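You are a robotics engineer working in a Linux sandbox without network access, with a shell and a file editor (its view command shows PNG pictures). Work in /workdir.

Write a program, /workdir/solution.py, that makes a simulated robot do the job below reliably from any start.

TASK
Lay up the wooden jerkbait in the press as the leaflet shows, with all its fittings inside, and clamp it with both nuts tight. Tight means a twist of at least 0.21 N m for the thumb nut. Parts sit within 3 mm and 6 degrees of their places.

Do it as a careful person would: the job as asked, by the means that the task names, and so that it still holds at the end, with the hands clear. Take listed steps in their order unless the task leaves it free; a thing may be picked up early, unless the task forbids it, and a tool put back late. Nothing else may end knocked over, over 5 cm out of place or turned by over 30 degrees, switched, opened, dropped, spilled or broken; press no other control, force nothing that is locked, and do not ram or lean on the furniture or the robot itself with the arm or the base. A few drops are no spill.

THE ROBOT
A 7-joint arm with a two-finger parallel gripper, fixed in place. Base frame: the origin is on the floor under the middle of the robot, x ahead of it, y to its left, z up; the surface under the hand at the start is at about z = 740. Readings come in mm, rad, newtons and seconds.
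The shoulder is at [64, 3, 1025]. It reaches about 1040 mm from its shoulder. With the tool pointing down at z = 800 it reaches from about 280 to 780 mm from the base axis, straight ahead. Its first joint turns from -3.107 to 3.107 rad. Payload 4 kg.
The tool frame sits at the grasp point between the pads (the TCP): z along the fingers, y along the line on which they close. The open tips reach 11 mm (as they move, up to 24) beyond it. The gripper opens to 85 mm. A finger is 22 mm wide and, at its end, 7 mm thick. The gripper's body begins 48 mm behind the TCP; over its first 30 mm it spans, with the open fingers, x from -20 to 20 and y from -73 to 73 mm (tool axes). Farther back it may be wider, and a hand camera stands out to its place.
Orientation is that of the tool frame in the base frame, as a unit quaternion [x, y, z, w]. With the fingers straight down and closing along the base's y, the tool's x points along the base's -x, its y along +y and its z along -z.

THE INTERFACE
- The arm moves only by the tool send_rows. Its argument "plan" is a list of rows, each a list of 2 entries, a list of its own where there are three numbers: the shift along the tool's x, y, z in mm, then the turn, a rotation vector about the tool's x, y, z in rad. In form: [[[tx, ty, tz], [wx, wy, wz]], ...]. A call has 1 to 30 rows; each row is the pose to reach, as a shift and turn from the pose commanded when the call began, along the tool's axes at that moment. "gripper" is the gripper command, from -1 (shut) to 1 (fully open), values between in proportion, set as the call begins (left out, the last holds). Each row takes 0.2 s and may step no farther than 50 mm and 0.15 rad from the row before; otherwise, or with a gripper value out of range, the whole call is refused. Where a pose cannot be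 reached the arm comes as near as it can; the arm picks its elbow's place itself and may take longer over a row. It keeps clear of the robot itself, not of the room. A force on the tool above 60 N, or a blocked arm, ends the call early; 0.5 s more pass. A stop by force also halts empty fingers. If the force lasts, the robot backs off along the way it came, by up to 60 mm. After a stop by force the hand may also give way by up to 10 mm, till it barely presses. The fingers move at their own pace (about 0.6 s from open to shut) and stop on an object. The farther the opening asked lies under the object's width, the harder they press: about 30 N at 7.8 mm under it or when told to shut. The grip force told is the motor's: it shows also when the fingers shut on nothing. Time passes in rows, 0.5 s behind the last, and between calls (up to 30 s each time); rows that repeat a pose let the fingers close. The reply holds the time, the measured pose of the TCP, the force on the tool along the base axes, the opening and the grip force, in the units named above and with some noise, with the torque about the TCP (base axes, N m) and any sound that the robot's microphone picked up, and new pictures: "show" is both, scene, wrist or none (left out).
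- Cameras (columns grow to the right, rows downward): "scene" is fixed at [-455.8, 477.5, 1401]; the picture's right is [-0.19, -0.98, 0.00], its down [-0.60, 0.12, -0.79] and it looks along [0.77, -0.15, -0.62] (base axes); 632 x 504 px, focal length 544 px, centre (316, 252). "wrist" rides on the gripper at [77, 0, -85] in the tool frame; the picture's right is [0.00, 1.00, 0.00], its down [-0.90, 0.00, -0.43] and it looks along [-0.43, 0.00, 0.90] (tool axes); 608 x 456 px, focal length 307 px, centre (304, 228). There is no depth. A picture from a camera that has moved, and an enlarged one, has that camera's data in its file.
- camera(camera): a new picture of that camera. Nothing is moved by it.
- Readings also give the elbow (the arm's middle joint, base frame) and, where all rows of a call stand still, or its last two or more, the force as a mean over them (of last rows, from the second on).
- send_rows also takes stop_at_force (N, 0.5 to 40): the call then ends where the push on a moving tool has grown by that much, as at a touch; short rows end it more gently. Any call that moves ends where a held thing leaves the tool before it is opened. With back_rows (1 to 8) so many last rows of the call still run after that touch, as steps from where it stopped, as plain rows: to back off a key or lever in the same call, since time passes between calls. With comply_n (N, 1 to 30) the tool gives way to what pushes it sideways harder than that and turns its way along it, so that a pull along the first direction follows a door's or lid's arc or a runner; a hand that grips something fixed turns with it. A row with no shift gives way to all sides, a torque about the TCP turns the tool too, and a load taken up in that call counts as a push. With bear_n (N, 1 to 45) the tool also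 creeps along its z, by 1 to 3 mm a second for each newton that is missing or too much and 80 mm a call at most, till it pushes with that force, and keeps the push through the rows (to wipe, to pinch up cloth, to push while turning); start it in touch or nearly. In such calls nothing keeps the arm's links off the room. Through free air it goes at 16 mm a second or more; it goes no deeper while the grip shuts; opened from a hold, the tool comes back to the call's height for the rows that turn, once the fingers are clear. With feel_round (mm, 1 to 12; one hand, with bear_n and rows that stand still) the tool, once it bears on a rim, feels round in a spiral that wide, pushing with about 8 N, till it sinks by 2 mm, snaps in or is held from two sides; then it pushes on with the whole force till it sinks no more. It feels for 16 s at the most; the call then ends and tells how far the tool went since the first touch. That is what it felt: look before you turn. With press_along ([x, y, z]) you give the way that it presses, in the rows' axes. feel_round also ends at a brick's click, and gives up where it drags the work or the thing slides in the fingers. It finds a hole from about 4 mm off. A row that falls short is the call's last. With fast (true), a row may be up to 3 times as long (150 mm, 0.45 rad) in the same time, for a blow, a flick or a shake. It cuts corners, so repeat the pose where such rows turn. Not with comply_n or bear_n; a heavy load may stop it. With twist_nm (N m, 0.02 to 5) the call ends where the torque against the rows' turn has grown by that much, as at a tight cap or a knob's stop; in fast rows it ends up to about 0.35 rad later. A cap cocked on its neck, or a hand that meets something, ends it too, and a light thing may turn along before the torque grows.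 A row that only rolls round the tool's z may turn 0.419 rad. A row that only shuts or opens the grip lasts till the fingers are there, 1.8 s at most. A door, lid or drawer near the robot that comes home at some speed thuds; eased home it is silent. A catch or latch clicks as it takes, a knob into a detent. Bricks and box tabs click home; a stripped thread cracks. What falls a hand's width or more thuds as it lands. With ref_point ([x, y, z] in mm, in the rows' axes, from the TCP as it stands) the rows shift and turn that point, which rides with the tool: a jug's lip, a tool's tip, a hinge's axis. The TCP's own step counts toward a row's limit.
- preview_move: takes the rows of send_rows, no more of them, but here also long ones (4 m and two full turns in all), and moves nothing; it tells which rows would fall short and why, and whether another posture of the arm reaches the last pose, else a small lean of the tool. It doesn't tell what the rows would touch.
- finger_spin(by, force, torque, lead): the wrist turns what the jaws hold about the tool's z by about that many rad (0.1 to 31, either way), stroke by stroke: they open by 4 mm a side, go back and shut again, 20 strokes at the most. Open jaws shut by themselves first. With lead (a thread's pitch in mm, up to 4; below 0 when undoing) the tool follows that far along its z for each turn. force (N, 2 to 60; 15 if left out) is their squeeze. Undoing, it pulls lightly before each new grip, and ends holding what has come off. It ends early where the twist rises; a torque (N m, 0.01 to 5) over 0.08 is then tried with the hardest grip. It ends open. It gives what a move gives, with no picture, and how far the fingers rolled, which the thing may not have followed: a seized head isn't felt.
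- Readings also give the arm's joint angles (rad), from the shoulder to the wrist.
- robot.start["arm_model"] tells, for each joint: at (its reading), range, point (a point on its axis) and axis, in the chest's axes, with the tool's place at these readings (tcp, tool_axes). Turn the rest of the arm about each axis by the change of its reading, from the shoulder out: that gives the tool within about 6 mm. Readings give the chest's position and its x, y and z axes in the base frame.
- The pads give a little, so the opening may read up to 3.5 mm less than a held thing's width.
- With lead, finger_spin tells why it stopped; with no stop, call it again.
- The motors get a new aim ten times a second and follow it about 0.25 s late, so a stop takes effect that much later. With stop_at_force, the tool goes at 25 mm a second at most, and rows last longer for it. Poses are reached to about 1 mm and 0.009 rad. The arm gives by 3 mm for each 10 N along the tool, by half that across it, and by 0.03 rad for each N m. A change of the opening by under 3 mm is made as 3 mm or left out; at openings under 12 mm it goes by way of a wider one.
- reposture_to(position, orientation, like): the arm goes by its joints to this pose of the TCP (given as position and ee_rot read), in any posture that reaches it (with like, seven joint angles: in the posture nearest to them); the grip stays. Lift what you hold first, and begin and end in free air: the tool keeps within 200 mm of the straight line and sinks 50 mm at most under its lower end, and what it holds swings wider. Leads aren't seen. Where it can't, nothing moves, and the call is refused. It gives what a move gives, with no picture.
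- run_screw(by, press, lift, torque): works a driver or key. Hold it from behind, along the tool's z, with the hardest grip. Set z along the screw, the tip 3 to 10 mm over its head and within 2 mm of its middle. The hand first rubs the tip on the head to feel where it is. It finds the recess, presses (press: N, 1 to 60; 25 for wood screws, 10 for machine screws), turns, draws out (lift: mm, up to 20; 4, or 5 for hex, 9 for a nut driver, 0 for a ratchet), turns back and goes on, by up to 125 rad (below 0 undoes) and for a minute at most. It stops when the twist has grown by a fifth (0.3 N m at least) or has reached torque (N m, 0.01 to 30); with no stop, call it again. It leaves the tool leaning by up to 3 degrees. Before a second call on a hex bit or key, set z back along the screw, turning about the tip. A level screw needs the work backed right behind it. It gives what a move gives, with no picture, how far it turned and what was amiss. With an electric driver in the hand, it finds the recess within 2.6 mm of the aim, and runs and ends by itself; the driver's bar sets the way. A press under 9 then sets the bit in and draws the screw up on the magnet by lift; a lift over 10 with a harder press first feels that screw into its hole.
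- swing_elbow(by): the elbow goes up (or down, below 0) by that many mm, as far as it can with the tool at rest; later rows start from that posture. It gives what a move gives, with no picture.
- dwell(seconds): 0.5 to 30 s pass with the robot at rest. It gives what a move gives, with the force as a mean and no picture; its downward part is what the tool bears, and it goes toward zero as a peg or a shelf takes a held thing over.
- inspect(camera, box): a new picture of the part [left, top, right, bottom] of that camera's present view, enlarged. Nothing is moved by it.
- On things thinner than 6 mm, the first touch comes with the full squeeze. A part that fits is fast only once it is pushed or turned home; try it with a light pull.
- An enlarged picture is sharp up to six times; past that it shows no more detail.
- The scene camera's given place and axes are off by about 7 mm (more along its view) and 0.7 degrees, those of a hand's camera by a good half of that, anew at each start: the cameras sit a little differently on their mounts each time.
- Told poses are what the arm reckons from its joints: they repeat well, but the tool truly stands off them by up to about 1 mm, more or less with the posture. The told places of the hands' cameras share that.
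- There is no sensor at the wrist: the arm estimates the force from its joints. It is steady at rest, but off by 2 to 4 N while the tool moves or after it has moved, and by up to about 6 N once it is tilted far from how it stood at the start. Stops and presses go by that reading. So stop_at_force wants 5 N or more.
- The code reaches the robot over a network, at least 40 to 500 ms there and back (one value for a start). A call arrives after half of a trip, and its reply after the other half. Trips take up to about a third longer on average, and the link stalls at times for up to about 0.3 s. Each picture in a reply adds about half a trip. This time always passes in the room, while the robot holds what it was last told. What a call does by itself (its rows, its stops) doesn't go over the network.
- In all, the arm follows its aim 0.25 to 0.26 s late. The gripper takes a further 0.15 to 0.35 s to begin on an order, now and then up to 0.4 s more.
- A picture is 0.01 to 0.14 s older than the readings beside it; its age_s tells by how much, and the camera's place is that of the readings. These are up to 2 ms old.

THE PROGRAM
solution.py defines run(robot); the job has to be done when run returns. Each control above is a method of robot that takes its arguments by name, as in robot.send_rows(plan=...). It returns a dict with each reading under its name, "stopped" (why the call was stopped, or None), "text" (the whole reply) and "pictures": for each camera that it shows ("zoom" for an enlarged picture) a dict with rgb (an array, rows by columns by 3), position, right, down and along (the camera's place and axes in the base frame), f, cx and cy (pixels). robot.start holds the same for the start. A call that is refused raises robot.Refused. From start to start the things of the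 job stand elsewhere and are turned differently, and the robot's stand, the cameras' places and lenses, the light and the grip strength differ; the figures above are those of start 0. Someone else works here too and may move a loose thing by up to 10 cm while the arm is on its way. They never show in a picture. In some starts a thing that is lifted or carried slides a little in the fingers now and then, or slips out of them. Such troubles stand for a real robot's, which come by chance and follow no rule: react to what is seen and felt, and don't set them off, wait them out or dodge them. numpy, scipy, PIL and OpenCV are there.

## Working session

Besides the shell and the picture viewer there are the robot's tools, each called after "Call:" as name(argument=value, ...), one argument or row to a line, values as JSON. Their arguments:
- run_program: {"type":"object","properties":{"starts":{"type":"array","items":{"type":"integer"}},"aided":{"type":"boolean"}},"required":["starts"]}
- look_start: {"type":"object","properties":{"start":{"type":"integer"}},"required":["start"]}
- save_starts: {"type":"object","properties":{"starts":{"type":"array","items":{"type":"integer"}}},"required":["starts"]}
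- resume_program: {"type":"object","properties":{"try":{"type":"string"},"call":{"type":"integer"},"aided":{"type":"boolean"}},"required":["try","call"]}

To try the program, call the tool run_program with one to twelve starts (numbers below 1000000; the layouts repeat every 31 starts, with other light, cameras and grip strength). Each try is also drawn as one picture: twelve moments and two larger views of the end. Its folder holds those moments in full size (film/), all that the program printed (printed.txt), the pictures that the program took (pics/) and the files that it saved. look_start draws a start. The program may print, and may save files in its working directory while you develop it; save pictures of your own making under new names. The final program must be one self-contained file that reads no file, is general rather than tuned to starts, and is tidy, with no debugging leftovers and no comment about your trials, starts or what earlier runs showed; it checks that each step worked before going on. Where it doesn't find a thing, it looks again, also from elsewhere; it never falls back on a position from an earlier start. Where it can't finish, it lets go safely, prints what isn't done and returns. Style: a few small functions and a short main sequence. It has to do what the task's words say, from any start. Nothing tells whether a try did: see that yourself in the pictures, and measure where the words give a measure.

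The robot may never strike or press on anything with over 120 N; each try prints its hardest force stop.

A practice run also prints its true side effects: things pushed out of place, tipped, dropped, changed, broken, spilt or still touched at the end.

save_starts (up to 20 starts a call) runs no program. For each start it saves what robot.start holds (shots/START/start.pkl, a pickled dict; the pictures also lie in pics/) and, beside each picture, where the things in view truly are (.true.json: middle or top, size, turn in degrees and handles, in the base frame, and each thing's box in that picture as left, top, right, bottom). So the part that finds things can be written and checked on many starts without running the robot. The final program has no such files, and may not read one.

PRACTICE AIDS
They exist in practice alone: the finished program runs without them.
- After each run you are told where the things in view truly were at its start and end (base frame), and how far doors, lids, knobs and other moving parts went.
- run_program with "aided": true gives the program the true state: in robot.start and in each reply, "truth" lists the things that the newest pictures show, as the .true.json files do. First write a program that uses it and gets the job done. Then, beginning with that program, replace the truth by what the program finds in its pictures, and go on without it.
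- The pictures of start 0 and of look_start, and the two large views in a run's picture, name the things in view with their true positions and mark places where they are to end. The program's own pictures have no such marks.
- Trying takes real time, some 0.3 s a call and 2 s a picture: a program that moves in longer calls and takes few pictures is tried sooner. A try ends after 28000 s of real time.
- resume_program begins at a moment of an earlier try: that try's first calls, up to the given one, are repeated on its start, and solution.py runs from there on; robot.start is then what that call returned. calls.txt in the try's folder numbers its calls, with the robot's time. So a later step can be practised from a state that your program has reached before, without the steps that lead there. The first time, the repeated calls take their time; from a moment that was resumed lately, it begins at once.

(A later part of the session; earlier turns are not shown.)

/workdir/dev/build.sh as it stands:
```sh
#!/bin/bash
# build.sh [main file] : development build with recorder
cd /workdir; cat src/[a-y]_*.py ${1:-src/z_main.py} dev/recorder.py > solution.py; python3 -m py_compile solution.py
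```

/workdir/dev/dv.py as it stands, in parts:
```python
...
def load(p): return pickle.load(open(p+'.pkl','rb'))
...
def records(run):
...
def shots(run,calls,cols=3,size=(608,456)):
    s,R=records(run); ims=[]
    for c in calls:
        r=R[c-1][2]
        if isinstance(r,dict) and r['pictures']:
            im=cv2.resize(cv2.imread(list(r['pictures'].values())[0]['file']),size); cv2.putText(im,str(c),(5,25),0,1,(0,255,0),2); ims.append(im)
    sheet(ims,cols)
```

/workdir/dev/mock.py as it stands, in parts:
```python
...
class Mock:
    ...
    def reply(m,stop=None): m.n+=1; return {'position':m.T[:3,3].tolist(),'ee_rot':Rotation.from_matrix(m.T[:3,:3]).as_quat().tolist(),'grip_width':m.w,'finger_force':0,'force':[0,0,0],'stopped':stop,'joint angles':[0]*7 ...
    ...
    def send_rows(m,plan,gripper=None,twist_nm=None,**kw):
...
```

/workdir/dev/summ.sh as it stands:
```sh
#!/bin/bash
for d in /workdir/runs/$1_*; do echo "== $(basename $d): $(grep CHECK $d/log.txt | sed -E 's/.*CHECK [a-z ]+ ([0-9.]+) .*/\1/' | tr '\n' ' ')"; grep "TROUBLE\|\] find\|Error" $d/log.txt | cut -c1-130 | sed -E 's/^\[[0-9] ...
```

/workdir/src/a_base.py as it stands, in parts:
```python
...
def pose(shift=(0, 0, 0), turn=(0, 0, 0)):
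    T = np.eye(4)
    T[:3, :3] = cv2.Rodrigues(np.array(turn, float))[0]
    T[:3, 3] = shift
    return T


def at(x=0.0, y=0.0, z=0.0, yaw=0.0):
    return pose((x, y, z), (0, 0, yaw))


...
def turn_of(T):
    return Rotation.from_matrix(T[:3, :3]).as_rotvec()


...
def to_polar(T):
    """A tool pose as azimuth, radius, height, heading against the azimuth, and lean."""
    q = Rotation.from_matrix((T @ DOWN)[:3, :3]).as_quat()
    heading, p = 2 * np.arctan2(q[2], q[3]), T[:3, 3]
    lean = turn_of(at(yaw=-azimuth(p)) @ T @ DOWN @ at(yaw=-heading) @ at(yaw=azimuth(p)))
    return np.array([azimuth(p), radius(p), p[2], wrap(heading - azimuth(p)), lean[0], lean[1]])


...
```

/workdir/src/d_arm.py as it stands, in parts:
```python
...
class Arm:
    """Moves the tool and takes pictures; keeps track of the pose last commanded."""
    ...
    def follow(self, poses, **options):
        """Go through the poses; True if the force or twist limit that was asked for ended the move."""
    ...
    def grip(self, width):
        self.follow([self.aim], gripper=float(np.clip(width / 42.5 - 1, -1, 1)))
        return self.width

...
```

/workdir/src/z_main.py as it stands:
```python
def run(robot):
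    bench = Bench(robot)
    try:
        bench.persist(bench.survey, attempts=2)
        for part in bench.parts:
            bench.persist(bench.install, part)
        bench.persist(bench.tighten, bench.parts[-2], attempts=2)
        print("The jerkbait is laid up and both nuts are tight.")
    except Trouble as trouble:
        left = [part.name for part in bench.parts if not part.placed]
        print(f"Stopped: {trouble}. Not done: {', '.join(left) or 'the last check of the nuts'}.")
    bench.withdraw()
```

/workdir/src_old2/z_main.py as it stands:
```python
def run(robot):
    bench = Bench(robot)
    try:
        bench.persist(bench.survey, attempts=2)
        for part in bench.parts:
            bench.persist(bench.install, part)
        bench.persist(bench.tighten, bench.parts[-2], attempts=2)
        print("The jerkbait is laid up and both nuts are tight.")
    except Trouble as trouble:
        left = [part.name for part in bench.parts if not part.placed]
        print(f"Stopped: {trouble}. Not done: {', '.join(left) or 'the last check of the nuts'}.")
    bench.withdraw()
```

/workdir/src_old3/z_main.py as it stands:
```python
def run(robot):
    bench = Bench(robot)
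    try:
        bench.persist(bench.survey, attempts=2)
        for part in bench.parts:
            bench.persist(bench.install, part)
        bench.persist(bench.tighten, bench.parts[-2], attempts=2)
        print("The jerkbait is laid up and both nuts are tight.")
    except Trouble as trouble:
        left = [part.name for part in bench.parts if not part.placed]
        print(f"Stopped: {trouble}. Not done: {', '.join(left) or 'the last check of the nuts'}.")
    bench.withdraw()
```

```bash
cd /workdir; dev/summ.sh 021 | cut -c1-120 | head -90; sed -n '/place tail nut/,$p' runs/021_start43/log.txt | cut -c1-150
```

```text
== 021_start43: 0.97 1.13 0.06 0.19 0.21 0.14 0.43 0.65 1.56 2.11 6.28 1.02 6.46 2.42 
== 021_start46: 10.41 11.21 10.19 10.08 10.04 9.99 
TROUBLE I can't get at the grooved half
[81] find grooved half [449.8  366.09 772.07]
TROUBLE I can't get at the grooved half
[101] find grooved half [449.87 366.4  773.57]
TROUBLE I can't get at the grooved half
[121] find grooved half [450.03 365.9  771.83]
TROUBLE I can't get at the grooved half
[141] find grooved half [449.71 366.2  773.49]
TROUBLE I can't get at the grooved half
[161] find grooved half [449.75 366.23 772.85]
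TROUBLE I can't get at the grooved half
[221] find grooved half [449.9  366.1  772.55]
[276] TROUBLE I can't find the grooved half
[277] find grooved half [449.9  366.1  772.55]
[332] TROUBLE I can't find the grooved half
[333] find grooved half [449.9  366.1  772.55]
[388] TROUBLE I can't find the grooved half
[389] find grooved half [449.9  366.1  772.55]
[444] TROUBLE I can't find the grooved half
[445] find grooved half [449.9  366.1  772.55]
[500] TROUBLE I can't find the grooved half
[501] find grooved half [449.9  366.1  772.55]
[556] TROUBLE I can't find the grooved half
== 021_start47: 0.69 1.07 0.54 0.25 0.49 0.58 0.52 0.23 1.43 1.07 9.07 7.08 0.65 6.32 1.13 
[383] TROUBLE the head nut is stuck
[386] find head nut [ 206.4  403.6 1019.8]
== 021_start48: 0.86 0.74 0.24 0.58 0.37 0.39 0.19 0.58 1.02 2.27 6.97 0.82 6.43 1.14 
== 021_start52: 0.94 1.35 0.38 0.5 0.36 0.21 0.39 0.59 1.03 0.76 6.82 0.71 9.1 
[502] TROUBLE the tail nut is stuck
[506] find tail nut [257.5 485.3 976.8]
[533] TROUBLE the tail nut is stuck
[552] TROUBLE the tail nut is stuck
[564] TROUBLE the tail nut is not where I expected it
[565] find tail nut [208.3  469.63 824.78]
[592] TROUBLE the tail nut is stuck
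[598] find tail nut [ 188.6  410.1 1020.8]
[625] TROUBLE the tail nut is stuck
[644] TROUBLE the tail nut is stuck
[663] TROUBLE the tail nut is stuck
[682] TROUBLE the tail nut is stuck
[701] TROUBLE the tail nut is stuck
[720] TROUBLE the tail nut is stuck
[732] TROUBLE the tail nut is not where I expected it
== 021_start53: 1.11 1.05 0.33 0.39 0.1 0.42 0.18 0.22 1.32 1.15 6.47 0.91 6.71 0.66 
== 021_start54: 0.76 1.56 0.31 0.34 0.3 0.46 0.31 0.34 0.38 0.97 7.58 0.5 6.96 0.37 
[59] TROUBLE the grooved half is not where I expected it
[61] find grooved half [124.05 646.48 766.46]
== 021_start55: 0.84 0.92 0.06 0.52 0.53 0.54 0.42 0.49 0.44 0.61 7.72 0.4 6.45 0.75 
== 021_start56: 1.35 0.61 0.48 0.44 0.52 0.34 0.33 0.59 0.37 1.83 6.18 0.9 6.16 0.81 
[59] TROUBLE the grooved half is not where I expected it
[61] find grooved half [ 90.41 547.28 765.45]
[279] find tail dowel [598.73 184.71 761.  ]
== 021_start81: 1.23 
[94] TROUBLE stopped in row 9: the held thing left the tool; the commanded pose is now the measured one
[95] find wire harness [291.5 528.7 879.9]
[118] TROUBLE the wire harness is not where I expected it
[120] find wire harness [270.22 545.15 749.98]
[143] TROUBLE the wire harness is not where I expected it
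[145] find wire harness [277.14 545.53 750.63]
[170] TROUBLE the fingers don't get down beside the wire harness
[182] TROUBLE the fingers don't get down beside the wire harness
[195] TROUBLE the fingers have missed the wire harness
[207] TROUBLE the fingers don't get down beside the wire harness
[217] TROUBLE the wire harness is not where I expected it
[219] find wire harness [282.42 544.64 750.53]
[244] TROUBLE the fingers don't get down beside the wire harness
[256] TROUBLE the fingers don't get down beside the wire harness
[269] TROUBLE the fingers have missed the wire harness
[281] TROUBLE the fingers don't get down beside the wire harness
[473] place tail nut [  0.94 612.99 842.55  -0.03  -0.     0.  ]
[477]   host press 0.59 0.54 shift [-0.11  0.03 -1.26] at [402.23 361.66 772.37] tilt 0.001
[478]   in hand 0.15 0.52 moved [-0.06 -0.04  0.2 ] [-0.32  0.24  0.  ]
[481]   in hand 0.15 0.52 moved [-0.07  0.02  0.1 ] [-0.05 -2.01 -0.  ]
[481]   host press 0.58 0.31 shift [-0.09  0.01  0.03] at [402.14 361.67 772.41] tilt 0.001
[483]   feel None short -0.34 [1.1, -0.4, 2.8]
[484]   stroke 1.26 False 5.7 28.1 [1.07 0.91 0.28]
[490]   host press 0.38 0.31 shift [-0.34 -0.57  0.43] at [401.8  361.1  772.84] tilt 0.0
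[490]   confirm tail nut 0.79 shift [-0.5  -0.42  0.63] at [421.63 494.8  812.31] tilt 0.0
[490] CHECK tail nut 6.46 [ 0.17 -0.16  6.46]
[493]   feel None short -0.57 [1.1, -0.5, 3.0]
[496]   stroke 2.52 False 6.5 29.2 [1.07 0.92 0.29]
[500]   stroke 2.52 False 6.0 30.0 [1.07 0.91 0.28]
[504]   stroke 2.52 False 5.5 29.6 [1.07 0.91 0.29]
[508]   stroke 2.52 False 5.0 28.5 [1.07 0.91 0.28]
[512]   stroke 0.66 True 4.5 28.1 [ 0.86  0.92 -0.16]
[516]   stroke 2.52 False 4.3 28.1 [1.06 0.91 0.26]
[520]   stroke 2.52 False 3.8 28.9 [1.07 0.91 0.28]
[524]   stroke 2.52 False 3.3 29.6 [1.07 0.91 0.27]
[528]   stroke 2.52 False 2.8 30.0 [1.06 0.91 0.27]
[532]   stroke 0.41 True 2.3 29.2 [ 0.83  0.92 -0.23]
[536]   stroke 0.32 True 2.2 29.2 [ 0.83  0.92 -0.25]
[543]   host press 0.45 0.35 shift [ 0.17  0.2  -0.36] at [401.97 361.3  772.48] tilt 0.0
[543]   confirm tail nut 0.79 shift [ 0.25  0.34 -0.17] at [421.7  494.99 807.85] tilt 0.0
[543] CHECK tail nut 2.42 [ 0.13 -0.07  2.42]
[546]   feel None short 0.14 [0.3, -0.9, 4.1]
[549]   stroke 0.02 True 0 29.6 [ 0.37  0.54 -0.34]
[553]   stroke 0.07 True 0 29.6 [ 0.38  0.54 -0.33]
```

```bash
cd /workdir/dev && cat >> dv.py <<'EOF'
def forces(run,first,last,only=None):
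    f=open(f'/workdir/runs/{run}/rec.pkl','rb'); pickle.load(f); i=0
    while i<last:
        try: n,k,r=pickle.load(f)
        except EOFError: break
        i+=1
        if i>=first and isinstance(r,dict) and 'position' in r and (only is None or only in k):
            T=pose(r['position'],Rotation.from_quat(r['ee_rot']).as_rotvec())
            print(i,T[:3,3],'h %.2f'%to_polar(T)[3],'w',r['grip_width'],'F',r['force'],'M',r['moment'],(r['stopped'] or '')[:110])
def truths(run,first,last,name):
    f=open(f'/workdir/runs/{run}/rec.pkl','rb'); pickle.load(f); i=0; prev=None
    while i<last:
        try: n,k,r=pickle.load(f)
        except EOFError: break
        i+=1
        if i>=first and isinstance(r,dict):
            d=[(t['name'][:9],t['centre'],t['yaw'],t['tilt']) for t in r.get('truth') or [] if any(s in t['name'] for s in name.split('|'))]
            if d and d!=prev: print(i,d); prev=d
EOF
python3 -c "
from dv import *
forces('021_start43',492,540)
truths('021_start43',470,560,'nut|bar|press')
import pickle
s,R=records('021_start43'); print(R[531][2]['text'][:900])
"
```

```text
492 [421.4 494.5 914.5] h -0.00 w 41.3 F [0.2, -0.4, 3.8] M [0.05, 0.08, -0.08] 
493 [421.5 494.7 839.5] h -0.00 w 41.3 F [1.1, -0.5, 3.0] M [0.19, 0.11, -0.07] 
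494 [421.4 494.2 839.7] h 1.26 w 41.3 F [1.4, 1.3, 3.0] M [-0.09, 0.41, -0.13] 
495 [422.  494.7 839.8] h 1.26 w 29.2 F [2.0, 2.0, 3.2] M [0.1, 0.16, -0.09] 
496 [421.9 495.4 839.2] h -1.26 w 29.2 F [0.1, -0.1, 3.1] M [0.11, 0.17, -0.17] 
497 [421.7 495.3 839.2] h -1.26 w 40.6 F [0.2, -0.2, 2.4] M [0.16, 0.24, -0.22] 
498 [421.3 494.6 839.1] h 1.26 w 40.6 F [0.1, -1.3, 1.9] M [0.24, 0.13, -0.15] 
499 [421.7 495.  839.1] h 1.26 w 30.0 F [1.7, 0.6, 1.8] M [0.22, 0.08, 0.04] 
500 [421.9 494.9 838.6] h -1.26 w 30.0 F [4.0, 2.7, 3.1] M [0.03, 0.22, 0.1] 
501 [421.1 494.5 839. ] h -1.26 w 41.0 F [1.9, -0.5, 2.7] M [0.2, 0.4, -0.05] 
502 [421.2 494.8 839.2] h 1.26 w 41.0 F [0.5, -0.1, 3.0] M [-0.09, 0.15, 0.03] 
503 [421.7 495.3 839.5] h 1.26 w 29.6 F [1.8, 1.2, 3.1] M [-0.04, 0.13, -0.1] 
504 [421.9 495.1 838.6] h -1.26 w 29.6 F [3.4, 0.9, 3.2] M [0.25, -0.01, -0.12] 
505 [421.2 494.3 838.8] h -1.26 w 41.0 F [1.0, -1.2, 2.6] M [0.29, 0.03, -0.11] 
506 [421.6 494.9 838.1] h 1.26 w 41.0 F [0.2, -1.6, 2.9] M [0.29, 0.08, -0.12] 
507 [421.7 494.9 838.1] h 1.26 w 28.9 F [0.4, -1.2, 2.7] M [0.27, 0.07, -0.09] 
508 [422.  495.  837.2] h -1.26 w 28.5 F [3.2, 1.8, 3.0] M [0.18, -0.04, -0.09] 
509 [421.2 494.5 838.5] h -1.26 w 41.0 F [1.1, -1.3, 2.4] M [0.35, 0.18, -0.09] 
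510 [421.6 494.5 837.9] h 1.26 w 40.6 F [-0.6, -0.5, 3.0] M [0.3, -0.03, -0.18] 
511 [422.  494.9 838.2] h 1.26 w 28.5 F [0.2, 0.5, 3.1] M [0.28, -0.19, -0.23] 
512 [422.  495.2 838.1] h 0.60 w 28.1 F [1.1, -0.2, 3.2] M [0.23, 0.24, -0.18] stopped in row 7: the torque grew by the amount asked; the commanded pose is now the measured one
513 [422.  495.1 837.9] h 0.60 w 41.3 F [0.9, -1.0, 2.6] M [0.23, 0.27, -0.15] 
514 [421.5 494.4 837.6] h 1.26 w 41.3 F [0.7, -0.2, 2.7] M [0.18, 0.19, -0.03] 
515 [422.1 494.6 837.7] h 1.26 w 28.5 F [2.6, 1.3, 2.7] M [0.15, 0.21, -0.21] 
516 [421.3 495.5 837.4] h -1.26 w 28.1 F [1.0, 1.6, 2.4] M [0.33, 0.31, -0.08] 
517 [422.  494.5 837.4] h -1.26 w 41.3 F [1.9, 0.0, 2.2] M [0.18, 0.36, -0.3] 
518 [421.5 494.3 837.5] h 1.26 w 41.3 F [0.7, -0.4, 3.0] M [0.15, 0.16, -0.03] 
519 [422.1 494.9 837.6] h 1.26 w 28.9 F [2.6, 1.6, 2.8] M [0.28, 0.11, -0.03] 
520 [421.5 495.3 837.1] h -1.26 w 28.9 F [3.1, 0.9, 1.3] M [0.23, 0.3, -0.06] 
521 [421.4 495.  836.9] h -1.26 w 41.0 F [1.6, -0.7, 1.3] M [0.28, 0.35, -0.07] 
522 [421.9 494.4 836.2] h 1.27 w 41.0 F [1.5, -0.2, 2.4] M [0.1, 0.24, -0.22] 
523 [422.1 494.5 837.6] h 1.27 w 29.6 F [2.1, 0.5, 2.7] M [0.11, 0.17, -0.21] 
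524 [421.3 495.4 836.9] h -1.26 w 29.6 F [0.8, 2.4, 5.4] M [0.16, 0.23, 0.03] 
525 [421.2 494.5 836.5] h -1.26 w 41.0 F [1.4, 0.9, 1.7] M [0.23, 0.19, -0.14] 
526 [421.2 494.6 835.9] h 1.26 w 41.0 F [1.2, -1.0, 2.1] M [0.33, 0.23, -0.07] 
527 [421.9 495.2 836.1] h 1.26 w 30.0 F [3.0, 0.4, 1.9] M [0.47, 0.1, -0.16] 
528 [421.8 495.1 835.4] h -1.26 w 30.0 F [3.5, 2.3, 2.2] M [0.04, 0.21, -0.07] 
529 [421.3 494.7 836.1] h -1.26 w 41.0 F [1.5, -0.9, 1.5] M [0.26, 0.23, -0.14] 
530 [421.6 494.7 836.2] h 1.26 w 41.0 F [0.4, 0.1, 1.5] M [0.21, -0.02, -0.18] 
531 [422.  495.  836.2] h 1.26 w 29.2 F [1.2, 0.7, 1.5] M [0.24, -0.07, -0.21] 
532 [422.  494.9 836.1] h 0.85 w 29.2 F [-0.6, -1.3, 2.4] M [0.52, 0.09, -0.03] stopped in row 5: the torque grew by the amount asked; the commanded pose is now the measured one
533 [422.  494.8 836. ] h 0.85 w 40.6 F [-0.9, -1.9, 2.3] M [0.5, 0.06, -0.03] 
534 [421.4 494.3 836.1] h 1.26 w 40.6 F [0.9, -0.5, 3.7] M [0.1, 0.31, -0.21] 
535 [421.9 494.9 836.2] h 1.26 w 29.2 F [2.3, 1.1, 3.9] M [0.42, -0.07, -0.43] 
536 [421.9 495.  836.2] h 0.94 w 29.2 F [1.4, 0.9, 1.8] M [0.09, 0.18, -0.03] stopped in row 4: the torque grew by the amount asked; the commanded pose is now the measured one
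537 [421.8 495.  836.1] h 0.94 w 40.6 F [0.7, 0.2, 1.6] M [0.08, 0.26, -0.01] 
538 [421.4 494.3 835.7] h 0.00 w 40.6 F [1.4, -0.4, 2.3] M [0.13, 0.25, -0.12] 
539 [421.1 494.2 911.2] h 0.00 w 40.6 F [1.2, -0.6, 2.0] M [0.34, 0.35, -0.08] 
540 [341.7 496.  906.6] h -0.12 w 40.6 F [0.8, -0.5, 2.5] M [0.13, 0.31, 0.09] 
470 [('glue pres', [403.0, 362.0, 777.0], 82.0, 0), ('clamp bar', [403.0, 362.0, 797.0], 82.0, 0), ('thumb nut', [384.0, 228.0, 813.0], -83.0, 0), ('thumb nut', [738.0, 134.0, 757.0], -137.0, 0)]
471 [('glue pres', [403.0, 362.0, 777.0], 82.0, 0), ('clamp bar', [403.0, 362.0, 797.0], 82.0, 0), ('thumb nut', [384.0, 228.0, 813.0], -83.0, 0), ('thumb nut', [738.0, 134.0, 758.0], -138.0, 0)]
472 [('glue pres', [403.0, 362.0, 777.0], 82.0, 0), ('clamp bar', [403.0, 362.0, 797.0], 82.0, 0), ('thumb nut', [384.0, 228.0, 813.0], -83.0, 0), ('thumb nut', [739.0, 134.0, 773.0], -138.0, 0)]
473 [('glue pres', [403.0, 362.0, 777.0], 82.0, 0), ('clamp bar', [403.0, 362.0, 797.0], 82.0, 0), ('thumb nut', [384.0, 228.0, 813.0], -83.0, 0), ('thumb nut', [738.0, 134.0, 832.0], -138.0, 0)]
474 [('glue pres', [403.0, 362.0, 777.0], 82.0, 0), ('clamp bar', [403.0, 362.0, 797.0], 82.0, 0), ('thumb nut', [384.0, 228.0, 813.0], -83.0, 0), ('thumb nut', [464.0, 444.0, 899.0], -102.0, 0)]
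476 [('glue pres', [403.0, 362.0, 777.0], 82.0, 0), ('clamp bar', [403.0, 362.0, 797.0], 82.0, 0), ('thumb nut', [384.0, 228.0, 813.0], -83.0, 0), ('thumb nut', [361.0, 524.0, 898.0], -102.0, 0)]
478 [('glue pres', [403.0, 362.0, 777.0], 82.0, 0), ('clamp bar', [403.0, 362.0, 797.0], 82.0, 0), ('thumb nut', [384.0, 228.0, 813.0], -83.0, 0), ('thumb nut', [362.0, 524.0, 898.0], -102.0, 0)]
479 [('glue pres', [403.0, 362.0, 777.0], 82.0, 0), ('clamp bar', [403.0, 362.0, 797.0], 82.0, 0), ('thumb nut', [384.0, 228.0, 813.0], -83.0, 0), ('thumb nut', [423.0, 496.0, 848.0], -102.0, 0)]
480 [('glue pres', [403.0, 362.0, 777.0], 82.0, 0), ('clamp bar', [403.0, 362.0, 797.0], 82.0, 0), ('thumb nut', [384.0, 228.0, 813.0], -83.0, 0), ('thumb nut', [423.0, 496.0, 830.0], -102.0, 0)]
482 [('glue pres', [403.0, 362.0, 777.0], 82.0, 0), ('clamp bar', [403.0, 362.0, 797.0], 82.0, 0), ('thumb nut', [384.0, 228.0, 813.0], -83.0, 0), ('thumb nut', [423.0, 496.0, 826.0], -102.0, 0)]
483 [('glue pres', [403.0, 362.0, 777.0], 82.0, 0), ('clamp bar', [403.0, 362.0, 797.0], 82.0, 0), ('thumb nut', [384.0, 228.0, 813.0], -83.0, 0), ('thumb nut', [422.0, 496.0, 821.0], -104.0, 0)]
484 [('glue pres', [403.0, 362.0, 777.0], 82.0, 0), ('clamp bar', [403.0, 362.0, 797.0], 82.0, 0), ('thumb nut', [384.0, 228.0, 813.0], -83.0, 0), ('thumb nut', [422.0, 496.0, 821.0], -176.0, 0)]
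485 [('glue pres', [403.0, 362.0, 777.0], 82.0, 0), ('clamp bar', [403.0, 362.0, 797.0], 82.0, 0), ('thumb nut', [384.0, 228.0, 813.0], -83.0, 0), ('thumb nut', [422.0, 496.0, 821.0], -177.0, 0)]
496 [('glue pres', [403.0, 362.0, 777.0], 82.0, 0), ('clamp bar', [403.0, 362.0, 797.0], 82.0, 0), ('thumb nut', [384.0, 228.0, 813.0], -83.0, 0), ('thumb nut', [422.0, 496.0, 820.0], 39.0, 0)]
500 [('glue pres', [403.0, 362.0, 777.0], 82.0, 0), ('clamp bar', [403.0, 362.0, 797.0], 82.0, 0), ('thumb nut', [384.0, 228.0, 813.0], -83.0, 0), ('thumb nut', [422.0, 496.0, 820.0], -105.0, 0)]
504 [('glue pres', [403.0, 362.0, 777.0], 82.0, 0), ('clamp bar', [403.0, 362.0, 797.0], 82.0, 0), ('thumb nut', [384.0, 228.0, 813.0], -83.0, 0), ('thumb nut', [422.0, 496.0, 819.0], 110.0, 0)]
508 [('glue pres', [403.0, 362.0, 777.0], 82.0, 0), ('clamp bar', [402.0, 362.0, 797.0], 82.0, 0), ('thumb nut', [384.0, 228.0, 813.0], -83.0, 0), ('thumb nut', [422.0, 496.0, 819.0], -35.0, 0)]
509 [('glue pres', [403.0, 362.0, 777.0], 82.0, 0), ('clamp bar', [402.0, 362.0, 797.0], 82.0, 0), ('thumb nut', [384.0, 228.0, 813.0], -83.0, 0), ('thumb nut', [422.0, 496.0, 819.0], -36.0, 0)]
511 [('glue pres', [403.0, 362.0, 777.0], 82.0, 0), ('clamp bar', [403.0, 362.0, 797.0], 82.0, 0), ('thumb nut', [384.0, 228.0, 813.0], -83.0, 0), ('thumb nut', [422.0, 496.0, 819.0], -35.0, 0)]
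512 [('glue pres', [403.0, 362.0, 777.0], 82.0, 0), ('clamp bar', [403.0, 362.0, 797.0], 82.0, 0), ('thumb nut', [384.0, 228.0, 813.0], -83.0, 0), ('thumb nut', [422.0, 496.0, 819.0], -71.0, 0)]
515 [('glue pres', [403.0, 362.0, 777.0], 82.0, 0), ('clamp bar', [402.0, 363.0, 797.0], 82.0, 0), ('thumb nut', [384.0, 228.0, 813.0], -83.0, 0), ('thumb nut', [422.0, 496.0, 819.0], -71.0, 0)]
516 [('glue pres', [403.0, 362.0, 777.0], 82.0, 0), ('clamp bar', [402.0, 363.0, 797.0], 82.0, 0), ('thumb nut', [384.0, 228.0, 813.0], -83.0, 0), ('thumb nut', [422.0, 496.0, 818.0], 141.0, 0)]
519 [('glue pres', [403.0, 362.0, 777.0], 82.0, 0), ('clamp bar', [402.0, 363.0, 797.0], 82.0, 0), ('thumb nut', [384.0, 228.0, 813.0], -83.0, 0), ('thumb nut', [422.0, 496.0, 818.0], 142.0, 0)]
520 [('glue pres', [403.0, 362.0, 777.0], 82.0, 0), ('clamp bar', [402.0, 363.0, 797.0], 82.0, 0), ('thumb nut', [384.0, 228.0, 813.0], -83.0, 0), ('thumb nut', [422.0, 496.0, 818.0], -2.0, 0)]
524 [('glue pres', [403.0, 362.0, 777.0], 82.0, 0), ('clamp bar', [402.0, 363.0, 797.0], 82.0, 0), ('thumb nut', [384.0, 228.0, 813.0], -83.0, 0), ('thumb nut', [422.0, 496.0, 817.0], -146.0, 0)]
528 [('glue pres', [403.0, 362.0, 777.0], 82.0, 0), ('clamp bar', [402.0, 363.0, 797.0], 82.0, 0), ('thumb nut', [384.0, 228.0, 813.0], -83.0, 0), ('thumb nut', [422.0, 496.0, 817.0], 70.0, 0)]
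531 [('glue pres', [403.0, 362.0, 777.0], 82.0, 0), ('clamp bar', [402.0, 363.0, 797.0], 82.0, 0), ('thumb nut', [384.0, 229.0, 813.0], -83.0, 0), ('thumb nut', [422.0, 496.0, 817.0], 70.0, 0)]
532 [('glue pres', [403.0, 362.0, 777.0], 82.0, 0), ('clamp bar', [402.0, 363.0, 797.0], 82.0, 0), ('thumb nut', [384.0, 229.0, 813.0], -83.0, 0), ('thumb nut', [422.0, 496.0, 816.0], 46.0, 0)]
535 [('glue pres', [403.0, 362.0, 777.0], 82.0, 0), ('clamp bar', [402.0, 363.0, 797.0], 82.0, 0), ('thumb nut', [384.0, 229.0, 813.0], -83.0, 0), ('thumb nut', [422.0, 496.0, 816.0], 47.0, 0)]
536 [('glue pres', [403.0, 362.0, 777.0], 82.0, 0), ('clamp bar', [402.0, 363.0, 797.0], 82.0, 0), ('thumb nut', [384.0, 229.0, 813.0], -83.0, 0), ('thumb nut', [422.0, 496.0, 816.0], 29.0, 0)]
548 [('glue pres', [403.0, 362.0, 777.0], 82.0, 0), ('clamp bar', [402.0, 363.0, 797.0], 82.0, 0), ('thumb nut', [384.0, 228.0, 813.0], -83.0, 0), ('thumb nut', [422.0, 496.0, 816.0], 29.0, 0)]
553 [('glue pres', [403.0, 362.0, 777.0], 82.0, 0), ('clamp bar', [402.0, 363.0, 797.0], 82.0, 0), ('thumb nut', [384.0, 228.0, 813.0], -84.0, 0), ('thumb nut', [422.0, 496.0, 816.0], 29.0, 0)]
clock: 853.1
position: [422.0, 494.9, 836.1]
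ee_rot: [0.626, 0.78, 0.001, 0.0]
force: [-0.6, -1.3, 2.4]
moment: [0.52, 0.09, -0.03]
grip_width: 29.2
finger_force: 23.3
joint angles: [0.834, 0.922, -0.227, 1.119, 0.201, 1.122, 0.728]
elbow: [289.0, 243.9, 1281.0]
joints allow a turn about the tool's z of: [4.363, -2.618]
chest position: [0.0, -0.0, 1024.7]
chest axes: [[1.0, 0.0, 0.0], [0.0, 1.0, 0.0], [0.0, 0.0, 1.0]]
stopped in row 5: the torque grew by the amount asked; the commanded pose is now the measured one
```

```bash
cd /workdir && head -32 runs/021_start46/log.txt | cut -c1-150; echo; sed -n '1,22p' runs/021_start54/log.txt | grep -v "found.*\(weight\|dowel\|nut\|rattle\)" | cut -c1-150;  sed -n '1,22p' runs/021_start56/log.txt | grep -v "found.*\(weight\|dowel\|nut\|rattle\)"| cut -c1-150
```

```text
[11] calibration 0.8597285586046013 [ 3.66 -1.27 -0.76] [-2.3   4.66 -0.11]
[36] found clamp bar 0.86 [732.59 124.29 755.64] 0.01
[36] found grooved half 0.86 [153.3  600.18 765.45] 0.0
[36] found wire harness 0.74 [302.91 715.14 761.28] 0.01
[36] found press 0.72 [449.54 365.36 773.24] 0.01
[36] found plain half 0.68 [232.76 658.63 748.35] 0.01
[36] leaflet 0.73 [528.89 655.72 742.99]
[51] found large weight 0.69 [702.36 171.54 759.85] 0.01
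[51] found head dowel 0.67 [676.58 132.71 759.77] 0.01
[51] found tail dowel 0.65 [657.04 226.69 759.98] 0.02
[51] found small weight 0.65 [665.97 195.22 759.81] 0.01
[51] found medium weight 0.62 [589.45 260.89 761.59] 0.02
[51] found head nut 0.62 [636.27 280.47 750.02] 0.05
[51] found rattle 0.6 [686.36 301.8  759.94] 0.02
[51] found tail nut 0.53 [699.72 254.54 749.21] 0.04
[51] pick grooved half [  1.43 615.13 776.06   0.67   0.    -0.  ] grasp [-10.    -0.    10.56] 0.0 [ 0.7   0.15  0.45  1.9  -0.14  0.69  0.14]
[56]   confirm grooved half 0.81 shift [-0.19  0.2   1.24] at [153.11 600.38 766.69] tilt 0.0
[59]   confirm grooved half 0.79 shift [ 0.06 -0.1   0.04] at [153.17 600.27 766.74] tilt 0.0
[61]   feel None short 0.3 [-0.4, 2.3, -1.6]
[62]   width 53.6 23.0
[64] place grooved half [  0.75 543.99 790.13   0.    -0.    -0.  ]
[68]   host press 0.57 0.51 shift [ 0.3   0.59 -0.72] at [449.84 365.96 772.52] tilt 0.0
[69]   in hand 0.15 0.79 moved [-0.33 -0.19  0.4 ] [-0.49  0.1  -0.29]
[72]   in hand 0.15 0.8 moved [ 0.   -0.01 -0.02] [-0.51  0.23  0.2 ]
[72]   host press 0.56 0.47 shift [-0.05 -0.03 -0.  ] at [449.79 365.93 772.52] tilt 0.0
[74]   feel None short 0.45 [-1.3, 0.3, 0.0]
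[80]   host press 0.45 0.43 shift [0.18 0.24 9.92] at [449.97 366.17 782.44] tilt 0.0
[80]   confirm grooved half 0.82 shift [ -0.17  -0.08 -10.37] at [449.8  366.09 772.07] tilt 0.0
[80] CHECK grooved half 10.41 [  0.18  -0.06 -10.37]
[80] TROUBLE I can't get at the grooved half
[81] find grooved half [449.8  366.09 772.07]
[96] found grooved half 0.71 [449.85 366.23 772.73] 0.01

[11] calibration 0.7369507783869365 [ 0.92  1.84 -1.94] [ 2.94 -5.37  1.38]
[36] found grooved half 0.86 [122.39 649.28 764.5 ] 0.02
[36] found clamp bar 0.83 [653.02 157.53 754.67] 0.01
[36] found wire harness 0.73 [233.59 779.31 761.12] 0.02
[36] found press 0.72 [370.46 474.35 772.2 ] 0.01
[36] found plain half 0.7 [174.51 711.02 747.68] 0.02
[36] leaflet 0.52 [542.24 632.85 740.29]
[51] pick grooved half [  1.49 657.84 775.23  -2.19   0.    -0.02] grasp [-10.     0.    10.56] 0.0 [ 0.68  0.04  0.26  2.03 -0.03  0.66  0.03]
[56]   confirm grooved half 0.81 shift [ 1.66 -2.8   1.96] at [124.05 646.48 766.46] tilt 0.002
[59]   confirm grooved half 0.56 shift [ 0.   -0.01  0.01] at [124.05 646.47 766.47] tilt 0.001
[59] TROUBLE the grooved half is not where I expected it
[61] find grooved half [124.05 646.48 766.46]
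[76] found grooved half 0.83 [114.45 677.79 766.56] 0.02
[76] pick grooved half [  1.5  685.7  777.28  -2.21   0.01  -0.02] grasp [-10.     0.    10.56] 0.0 [ 1.31  0.25 -0.19  1.78  0.08  0.7  -0.07]
[11] calibration 0.7772148811996477 [0.14 2.61 4.98] [-5.18  0.07 11.01]
[36] found clamp bar 0.75 [675.47 106.1  755.53] 0.01
[36] found grooved half 0.63 [ 90.04 546.77 765.87] 0.02
[36] found wire harness 0.59 [198.18 678.29 760.78] 0.01
[36] found plain half 0.58 [141.01 608.73 750.73] 0.01
[36] found press 0.57 [409.12 378.94 774.53] 0.0
[36] leaflet 0.58 [563.72 573.96 740.23]
[51] pick grooved half [  1.53 553.42 776.48   0.91  -0.01  -0.02] grasp [-10.    -0.    10.56] 0.0 [ 0.54  0.03  0.22  2.04 -0.02  0.65  0.02]
[56]   confirm grooved half 0.66 shift [ 0.37  0.51 -0.42] at [ 90.41 547.28 765.45] tilt 0.001
[59]   confirm grooved half 0.46 shift [-0.01 -0.01 -0.01] at [ 90.4  547.28 765.44] tilt 0.001
[59] TROUBLE the grooved half is not where I expected it
[61] find grooved half [ 90.41 547.28 765.45]
[76] found grooved half 0.86 [118.92 539.07 766.14] 0.03
[76] pick grooved half [  1.46 542.04 776.7    0.98  -0.02  -0.02] grasp [-0.   -0.   10.56] 0.0 [ 1.28  0.02 -0.23  2.05  0.    0.66  0.01]
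[81]   confirm grooved half 0.73 shift [ 0.42  0.24 -0.4 ] at [119.34 539.32 765.74] tilt 0.001
```

```bash
cd /workdir && sed -n '/pick wire/,$p' runs/021_start81/log.txt | cut -c1-150 | head -50; cd dev; python3 -c "
from dv import *
truths('021_start81',88,284,'harness|jerkbait board')"
```

```text
[80] pick wire harness [  1.33 609.86 782.92   0.99  -0.01  -0.01] grasp [ 2.   -0.   20.35] 0.0 [ 1.04  0.33  0.07  2.18  0.1   0.34 -0.27]
[85]   confirm wire harness 0.72 shift [-0.43  0.39 -0.11] at [205.3  593.97 762.47] tilt 0.0
[88]   confirm wire harness 0.7 shift [-0.   -0.03 -0.  ] at [205.3  593.94 762.47] tilt 0.0
[90]   feel None short -0.01 [-0.1, 1.1, 1.0]
[91]   width 1.9 33.2
[93] place wire harness [  0.79 456.   794.76  -1.38  -0.    -0.  ]
[94] TROUBLE stopped in row 9: the held thing left the tool; the commanded pose is now the measured one
[95] find wire harness [291.5 528.7 879.9]
[110] found wire harness 0.75 [269.99 544.91 749.52] 0.0
[110] pick wire harness [  1.2  581.96 769.86   0.3    0.    -0.  ] grasp [ 2.   -0.   20.35] 0.0 [ 0.96  0.09 -0.2   1.97  0.03  0.67 -0.02]
[115]   confirm wire harness 0.58 shift [0.23 0.25 0.46] at [270.22 545.15 749.98] tilt 0.0
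[118]   confirm wire harness 0.49 shift [0.01 0.03 0.  ] at [270.23 545.19 749.99] tilt 0.0
[118] TROUBLE the wire harness is not where I expected it
[120] find wire harness [270.22 545.15 749.98]
[135] found wire harness 0.67 [276.72 544.92 750.3 ] 0.0
[135] pick wire harness [  1.19 584.54 770.65   0.25  -0.     0.  ] grasp [ 2.   -0.   20.35] 0.0 [ 0.98  0.1  -0.24  1.96  0.05  0.66 -0.04]
[140]   confirm wire harness 0.62 shift [0.43 0.61 0.33] at [277.14 545.53 750.63] tilt 0.0
[143]   confirm wire harness 0.54 shift [0.02 0.05 0.05] at [277.16 545.57 750.68] tilt 0.0
[143] TROUBLE the wire harness is not where I expected it
[145] find wire harness [277.14 545.53 750.63]
[160] found wire harness 0.67 [280.61 544.3  751.27] 0.01
[160] pick wire harness [  1.19 585.4  771.62   0.22  -0.01   0.  ] grasp [ 2.   -0.   20.35] 0.0 [ 0.95  0.11 -0.27  1.94  0.06  0.67 -0.04]
[165]   confirm wire harness 0.6 shift [ 0.25  0.59 -0.89] at [280.86 544.89 750.38] tilt 0.0
[168]   confirm wire harness 0.59 shift [ 0.03  0.06 -0.03] at [280.89 544.95 750.35] tilt 0.0
[170]   feel stop short 14.7 [-0.9, 0.9, 0.2]
[170] TROUBLE the fingers don't get down beside the wire harness
[172] pick wire harness [  1.2  632.96 770.7    0.21   0.     0.  ] grasp [-46.    -0.    20.35] 0.0 [ 1.06  0.83 -0.24  1.22  0.19  1.11  0.1 ]
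[177]   confirm wire harness 0.61 shift [ 0.25 -0.59 -0.55] at [281.15 544.36 749.81] tilt 0.001
[180]   confirm wire harness 0.6 shift [0.01 0.14 0.07] at [281.15 544.5  749.88] tilt 0.001
[182]   feel None short 3.25 [-0.5, 1.2, 4.0]
[182] TROUBLE the fingers don't get down beside the wire harness
[184] pick wire harness [  1.16 539.02 770.19   0.24   0.    -0.  ] grasp [50.   -0.   20.35] 0.0 [ 1.11  0.96 -0.23  1.    0.2   1.2   0.1 ]
[189]   confirm wire harness 0.66 shift [-0.23  0.46  0.14] at [280.93 544.95 750.02] tilt 0.0
[192]   confirm wire harness 0.64 shift [ 0.08 -0.14  0.01] at [281.   544.81 750.03] tilt 0.0
[194]   feel None short 3.12 [-1.2, 1.5, 5.6]
[195]   width 0.0 29.0
[195] TROUBLE the fingers have missed the wire harness
[197] pick wire harness [  1.17 588.17 767.88   0.23   0.49   0.12] grasp [ 2.    9.75 17.85] 0.5 [ 1.02  0.75 -0.25  1.45  0.21  0.96  0.08]
[202]   confirm wire harness 0.59 shift [ 2.54 -0.7  -0.04] at [283.54 544.12 749.99] tilt 0.0
[205]   confirm wire harness 0.57 shift [-0.03  0.05 -0.04] at [283.52 544.17 749.95] tilt 0.0
[207]   feel stop short 10.17 [1.0, 0.5, -0.4]
[207] TROUBLE the fingers don't get down beside the wire harness
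[209] pick wire harness [  1.2  584.48 767.8    0.18  -0.49  -0.09] grasp [ 2.   -9.75 17.85] 0.5 [ 0.72  1.08 -0.43  0.89 -0.07  1.42  0.42]
[214]   confirm wire harness 0.58 shift [-1.09  0.47  0.58] at [282.42 544.64 750.53] tilt 0.0
[217]   confirm wire harness 0.49 shift [ 0.01  0.01 -0.  ] at [282.44 544.65 750.52] tilt 0.0
[217] TROUBLE the wire harness is not where I expected it
[219] find wire harness [282.42 544.64 750.53]
[234] found wire harness 0.78 [305.93 525.73 750.  ] 0.0
[234] pick wire harness [  1.13 578.41 770.34  -0.1    0.    -0.  ] grasp [ 2.   -0.   20.35] 0.0 [ 0.95  0.11 -0.26  1.95  0.05  0.67 -0.05]
[239]   confirm wire harness 0.62 shift [0.16 0.3  0.36] at [306.09 526.03 750.35] tilt 0.001
88 [('wire harn', [193.0, 582.0, 762.0], -47.0, 0), ('jerkbait ', [143.0, 536.0, 750.0], -47.0, 0)]
92 [('wire harn', [193.0, 582.0, 777.0], -47.0, 0), ('jerkbait ', [143.0, 536.0, 750.0], -47.0, 0)]
93 [('wire harn', [193.0, 582.0, 837.0], -47.0, 0), ('jerkbait ', [143.0, 536.0, 750.0], -47.0, 0)]
94 [('wire harn', [253.0, 546.0, 750.0], -94.0, 0), ('jerkbait ', [143.0, 536.0, 750.0], -47.0, 0)]
117 [('wire harn', [260.0, 547.0, 750.0], -97.0, 0), ('jerkbait ', [152.0, 536.0, 750.0], -47.0, 0)]
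142 [('wire harn', [264.0, 547.0, 750.0], -100.0, 0), ('jerkbait ', [157.0, 535.0, 750.0], -47.0, 0)]
195 [('wire harn', [264.0, 547.0, 750.0], -100.0, 2), ('jerkbait ', [157.0, 535.0, 750.0], -47.0, 0)]
196 [('wire harn', [266.0, 547.0, 750.0], -101.0, 0), ('jerkbait ', [157.0, 535.0, 750.0], -47.0, 0)]
204 [('wire harn', [266.0, 548.0, 750.0], -101.0, 0), ('jerkbait ', [157.0, 535.0, 750.0], -47.0, 0)]
216 [('wire harn', [293.0, 534.0, 750.0], -121.0, 0), ('jerkbait ', [188.0, 533.0, 750.0], -47.0, 0)]
218 [('wire harn', [292.0, 534.0, 750.0], -121.0, 0), ('jerkbait ', [186.0, 533.0, 750.0], -47.0, 0)]
219 [('wire harn', [291.0, 535.0, 750.0], -121.0, 0), ('jerkbait ', [185.0, 533.0, 750.0], -47.0, 0)]
241 [('wire harn', [292.0, 534.0, 750.0], -121.0, 0), ('jerkbait ', [186.0, 533.0, 750.0], -47.0, 0)]
278 [('wire harn', [298.0, 531.0, 750.0], -122.0, 0), ('jerkbait ', [192.0, 533.0, 750.0], -49.0, 0)]
280 [('wire harn', [303.0, 529.0, 750.0], -126.0, 0), ('jerkbait ', [197.0, 538.0, 750.0], -53.0, 0)]
281 [('wire harn', [304.0, 529.0, 750.0], -126.0, 0), ('jerkbait ', [198.0, 539.0, 750.0], -53.0, 0)]
```

```bash
cd /workdir/dev && python3 -c "
from dv import *
shots('021_start81',[113,115,118,165,168,180],3)
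forces('021_start81',111,120); forces('021_start81',213,220)
"
```

```text
111 [ 235.5  400.5 1015.2] h -0.00 w 85.1 F [-0.5, 1.6, -0.2] M [-0.29, 0.1, -0.03] 
112 [203.6 532.1 844.8] h 0.19 w 85.1 F [-0.6, 0.6, -0.3] M [-0.26, -0.24, 0.15] 
114 [334.8 522.9 844.7] h 0.41 w 85.1 F [-1.7, 0.4, 0.0] M [-0.16, -0.33, -0.12] 
116 [270.4 542.9 845.1] h 0.30 w 85.1 F [1.0, 1.1, -0.6] M [-0.22, 0.09, -0.07] 
117 [269.7 543.8 785.3] h 0.30 w 14.4 F [-2.0, 1.6, 3.3] M [-0.41, -0.09, -0.06] 
119 [269.6 543.6 785.2] h 0.30 w 19.5 F [-1.2, 1.4, -0.9] M [-0.37, -0.23, -0.1] 
120 [270.2 542.8 857.9] h 0.30 w 19.5 F [-1.4, 1.0, -1.7] M [-0.3, -0.21, -0.28] 
213 [207.5 557.2 825.8] h 0.07 w 84.8 F [0.5, 1.1, -0.6] M [0.01, -0.03, -0.22] 
215 [237.7 551.4 843.6] h 0.12 w 84.8 F [-0.6, 1.9, -1.3] M [-0.33, -0.37, -0.23] 
216 [268.7 545.2 780. ] h 0.17 w 14.1 F [2.2, 0.4, -0.1] M [-0.25, -0.3, -0.29] 
218 [268.  545.6 780.6] h 0.17 w 19.2 F [2.6, 0.5, 1.0] M [-0.29, -0.2, -0.34] 
219 [231.2 553.  854.4] h 0.11 w 18.9 F [-0.5, 0.6, -1.4] M [-0.2, -0.15, -0.13] 
220 [ 309.8  488.  1015.4] h -0.00 w 18.9 F [-0.7, 1.3, 0.6] M [-0.44, 0.03, -0.07] 
```

View /workdir/dev/t1.png

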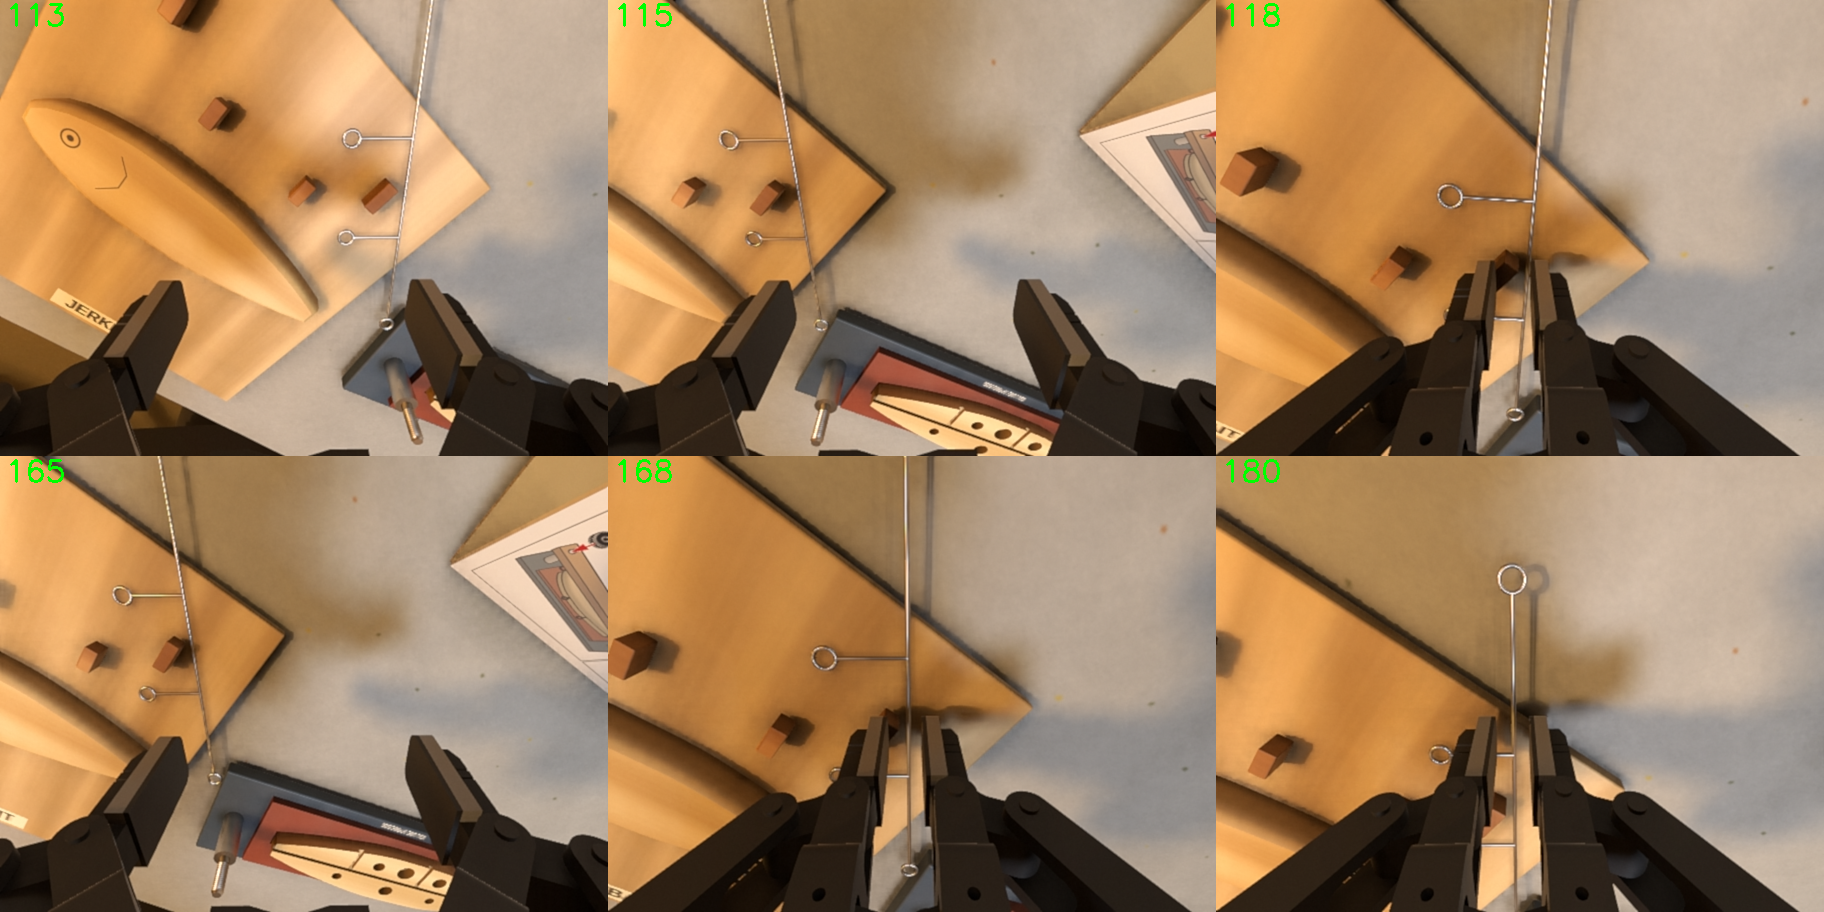

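```bash
cd /workdir && cat > /tmp/m.py <<'EOF'
def run(robot):
    robot.start = dict(robot.dwell(seconds=0.5), pictures={"wrist": None})
    arm = Arm(robot)
    def mz(n=8, s=0.5):
        v = np.array([robot.dwell(seconds=s)["moment"][2] for _ in range(n)])
        return f"{v.mean():.3f} sd {v.std():.3f}"
    def rows():
        v = np.array([robot.send_rows(plan=[[[0,0,0],[0,0,0]]]*10)["moment"][2] for _ in range(6)])
        return f"{v.mean():.3f} sd {v.std():.3f}"
    print("rest .5", mz(), "3s", mz(6, 3), "rows", rows())
    def roll(a, **k):
        arm.follow([arm.aim @ at(yaw=t) for t in np.linspace(0, a, int(abs(a) / 0.14) + 2)[1:]], **k)
    for k in range(12):
        h = to_polar(arm.aim)[3]
        roll(h - 1.2); arm.grip(0); a = arm.tool
        roll(2.3, twist_nm=0.3); turned = turn_of(inv(a) @ arm.tool)[2]; stop = arm.reply["stopped"]
        m0 = mz(6) if stop else ""
        roll(0.14); m1 = mz(); ff = arm.reply["finger_force"]
        arm.grip(41); m2 = mz()
        z = [t["centre"][2] for t in arm.reply["truth"] if "nut" in t["name"]], [t["yaw"] for t in arm.reply["truth"] if "nut" in t["name"]]
        print(k, round(turned, 2), bool(stop), "at stop", m0, "pushed", m1, "open", m2, ff, z)
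        if turned > 1: arm.follow([at(z=-0.45) @ arm.aim])
EOF
dev/build.sh /tmp/m.py
```

```text
(no output)
```

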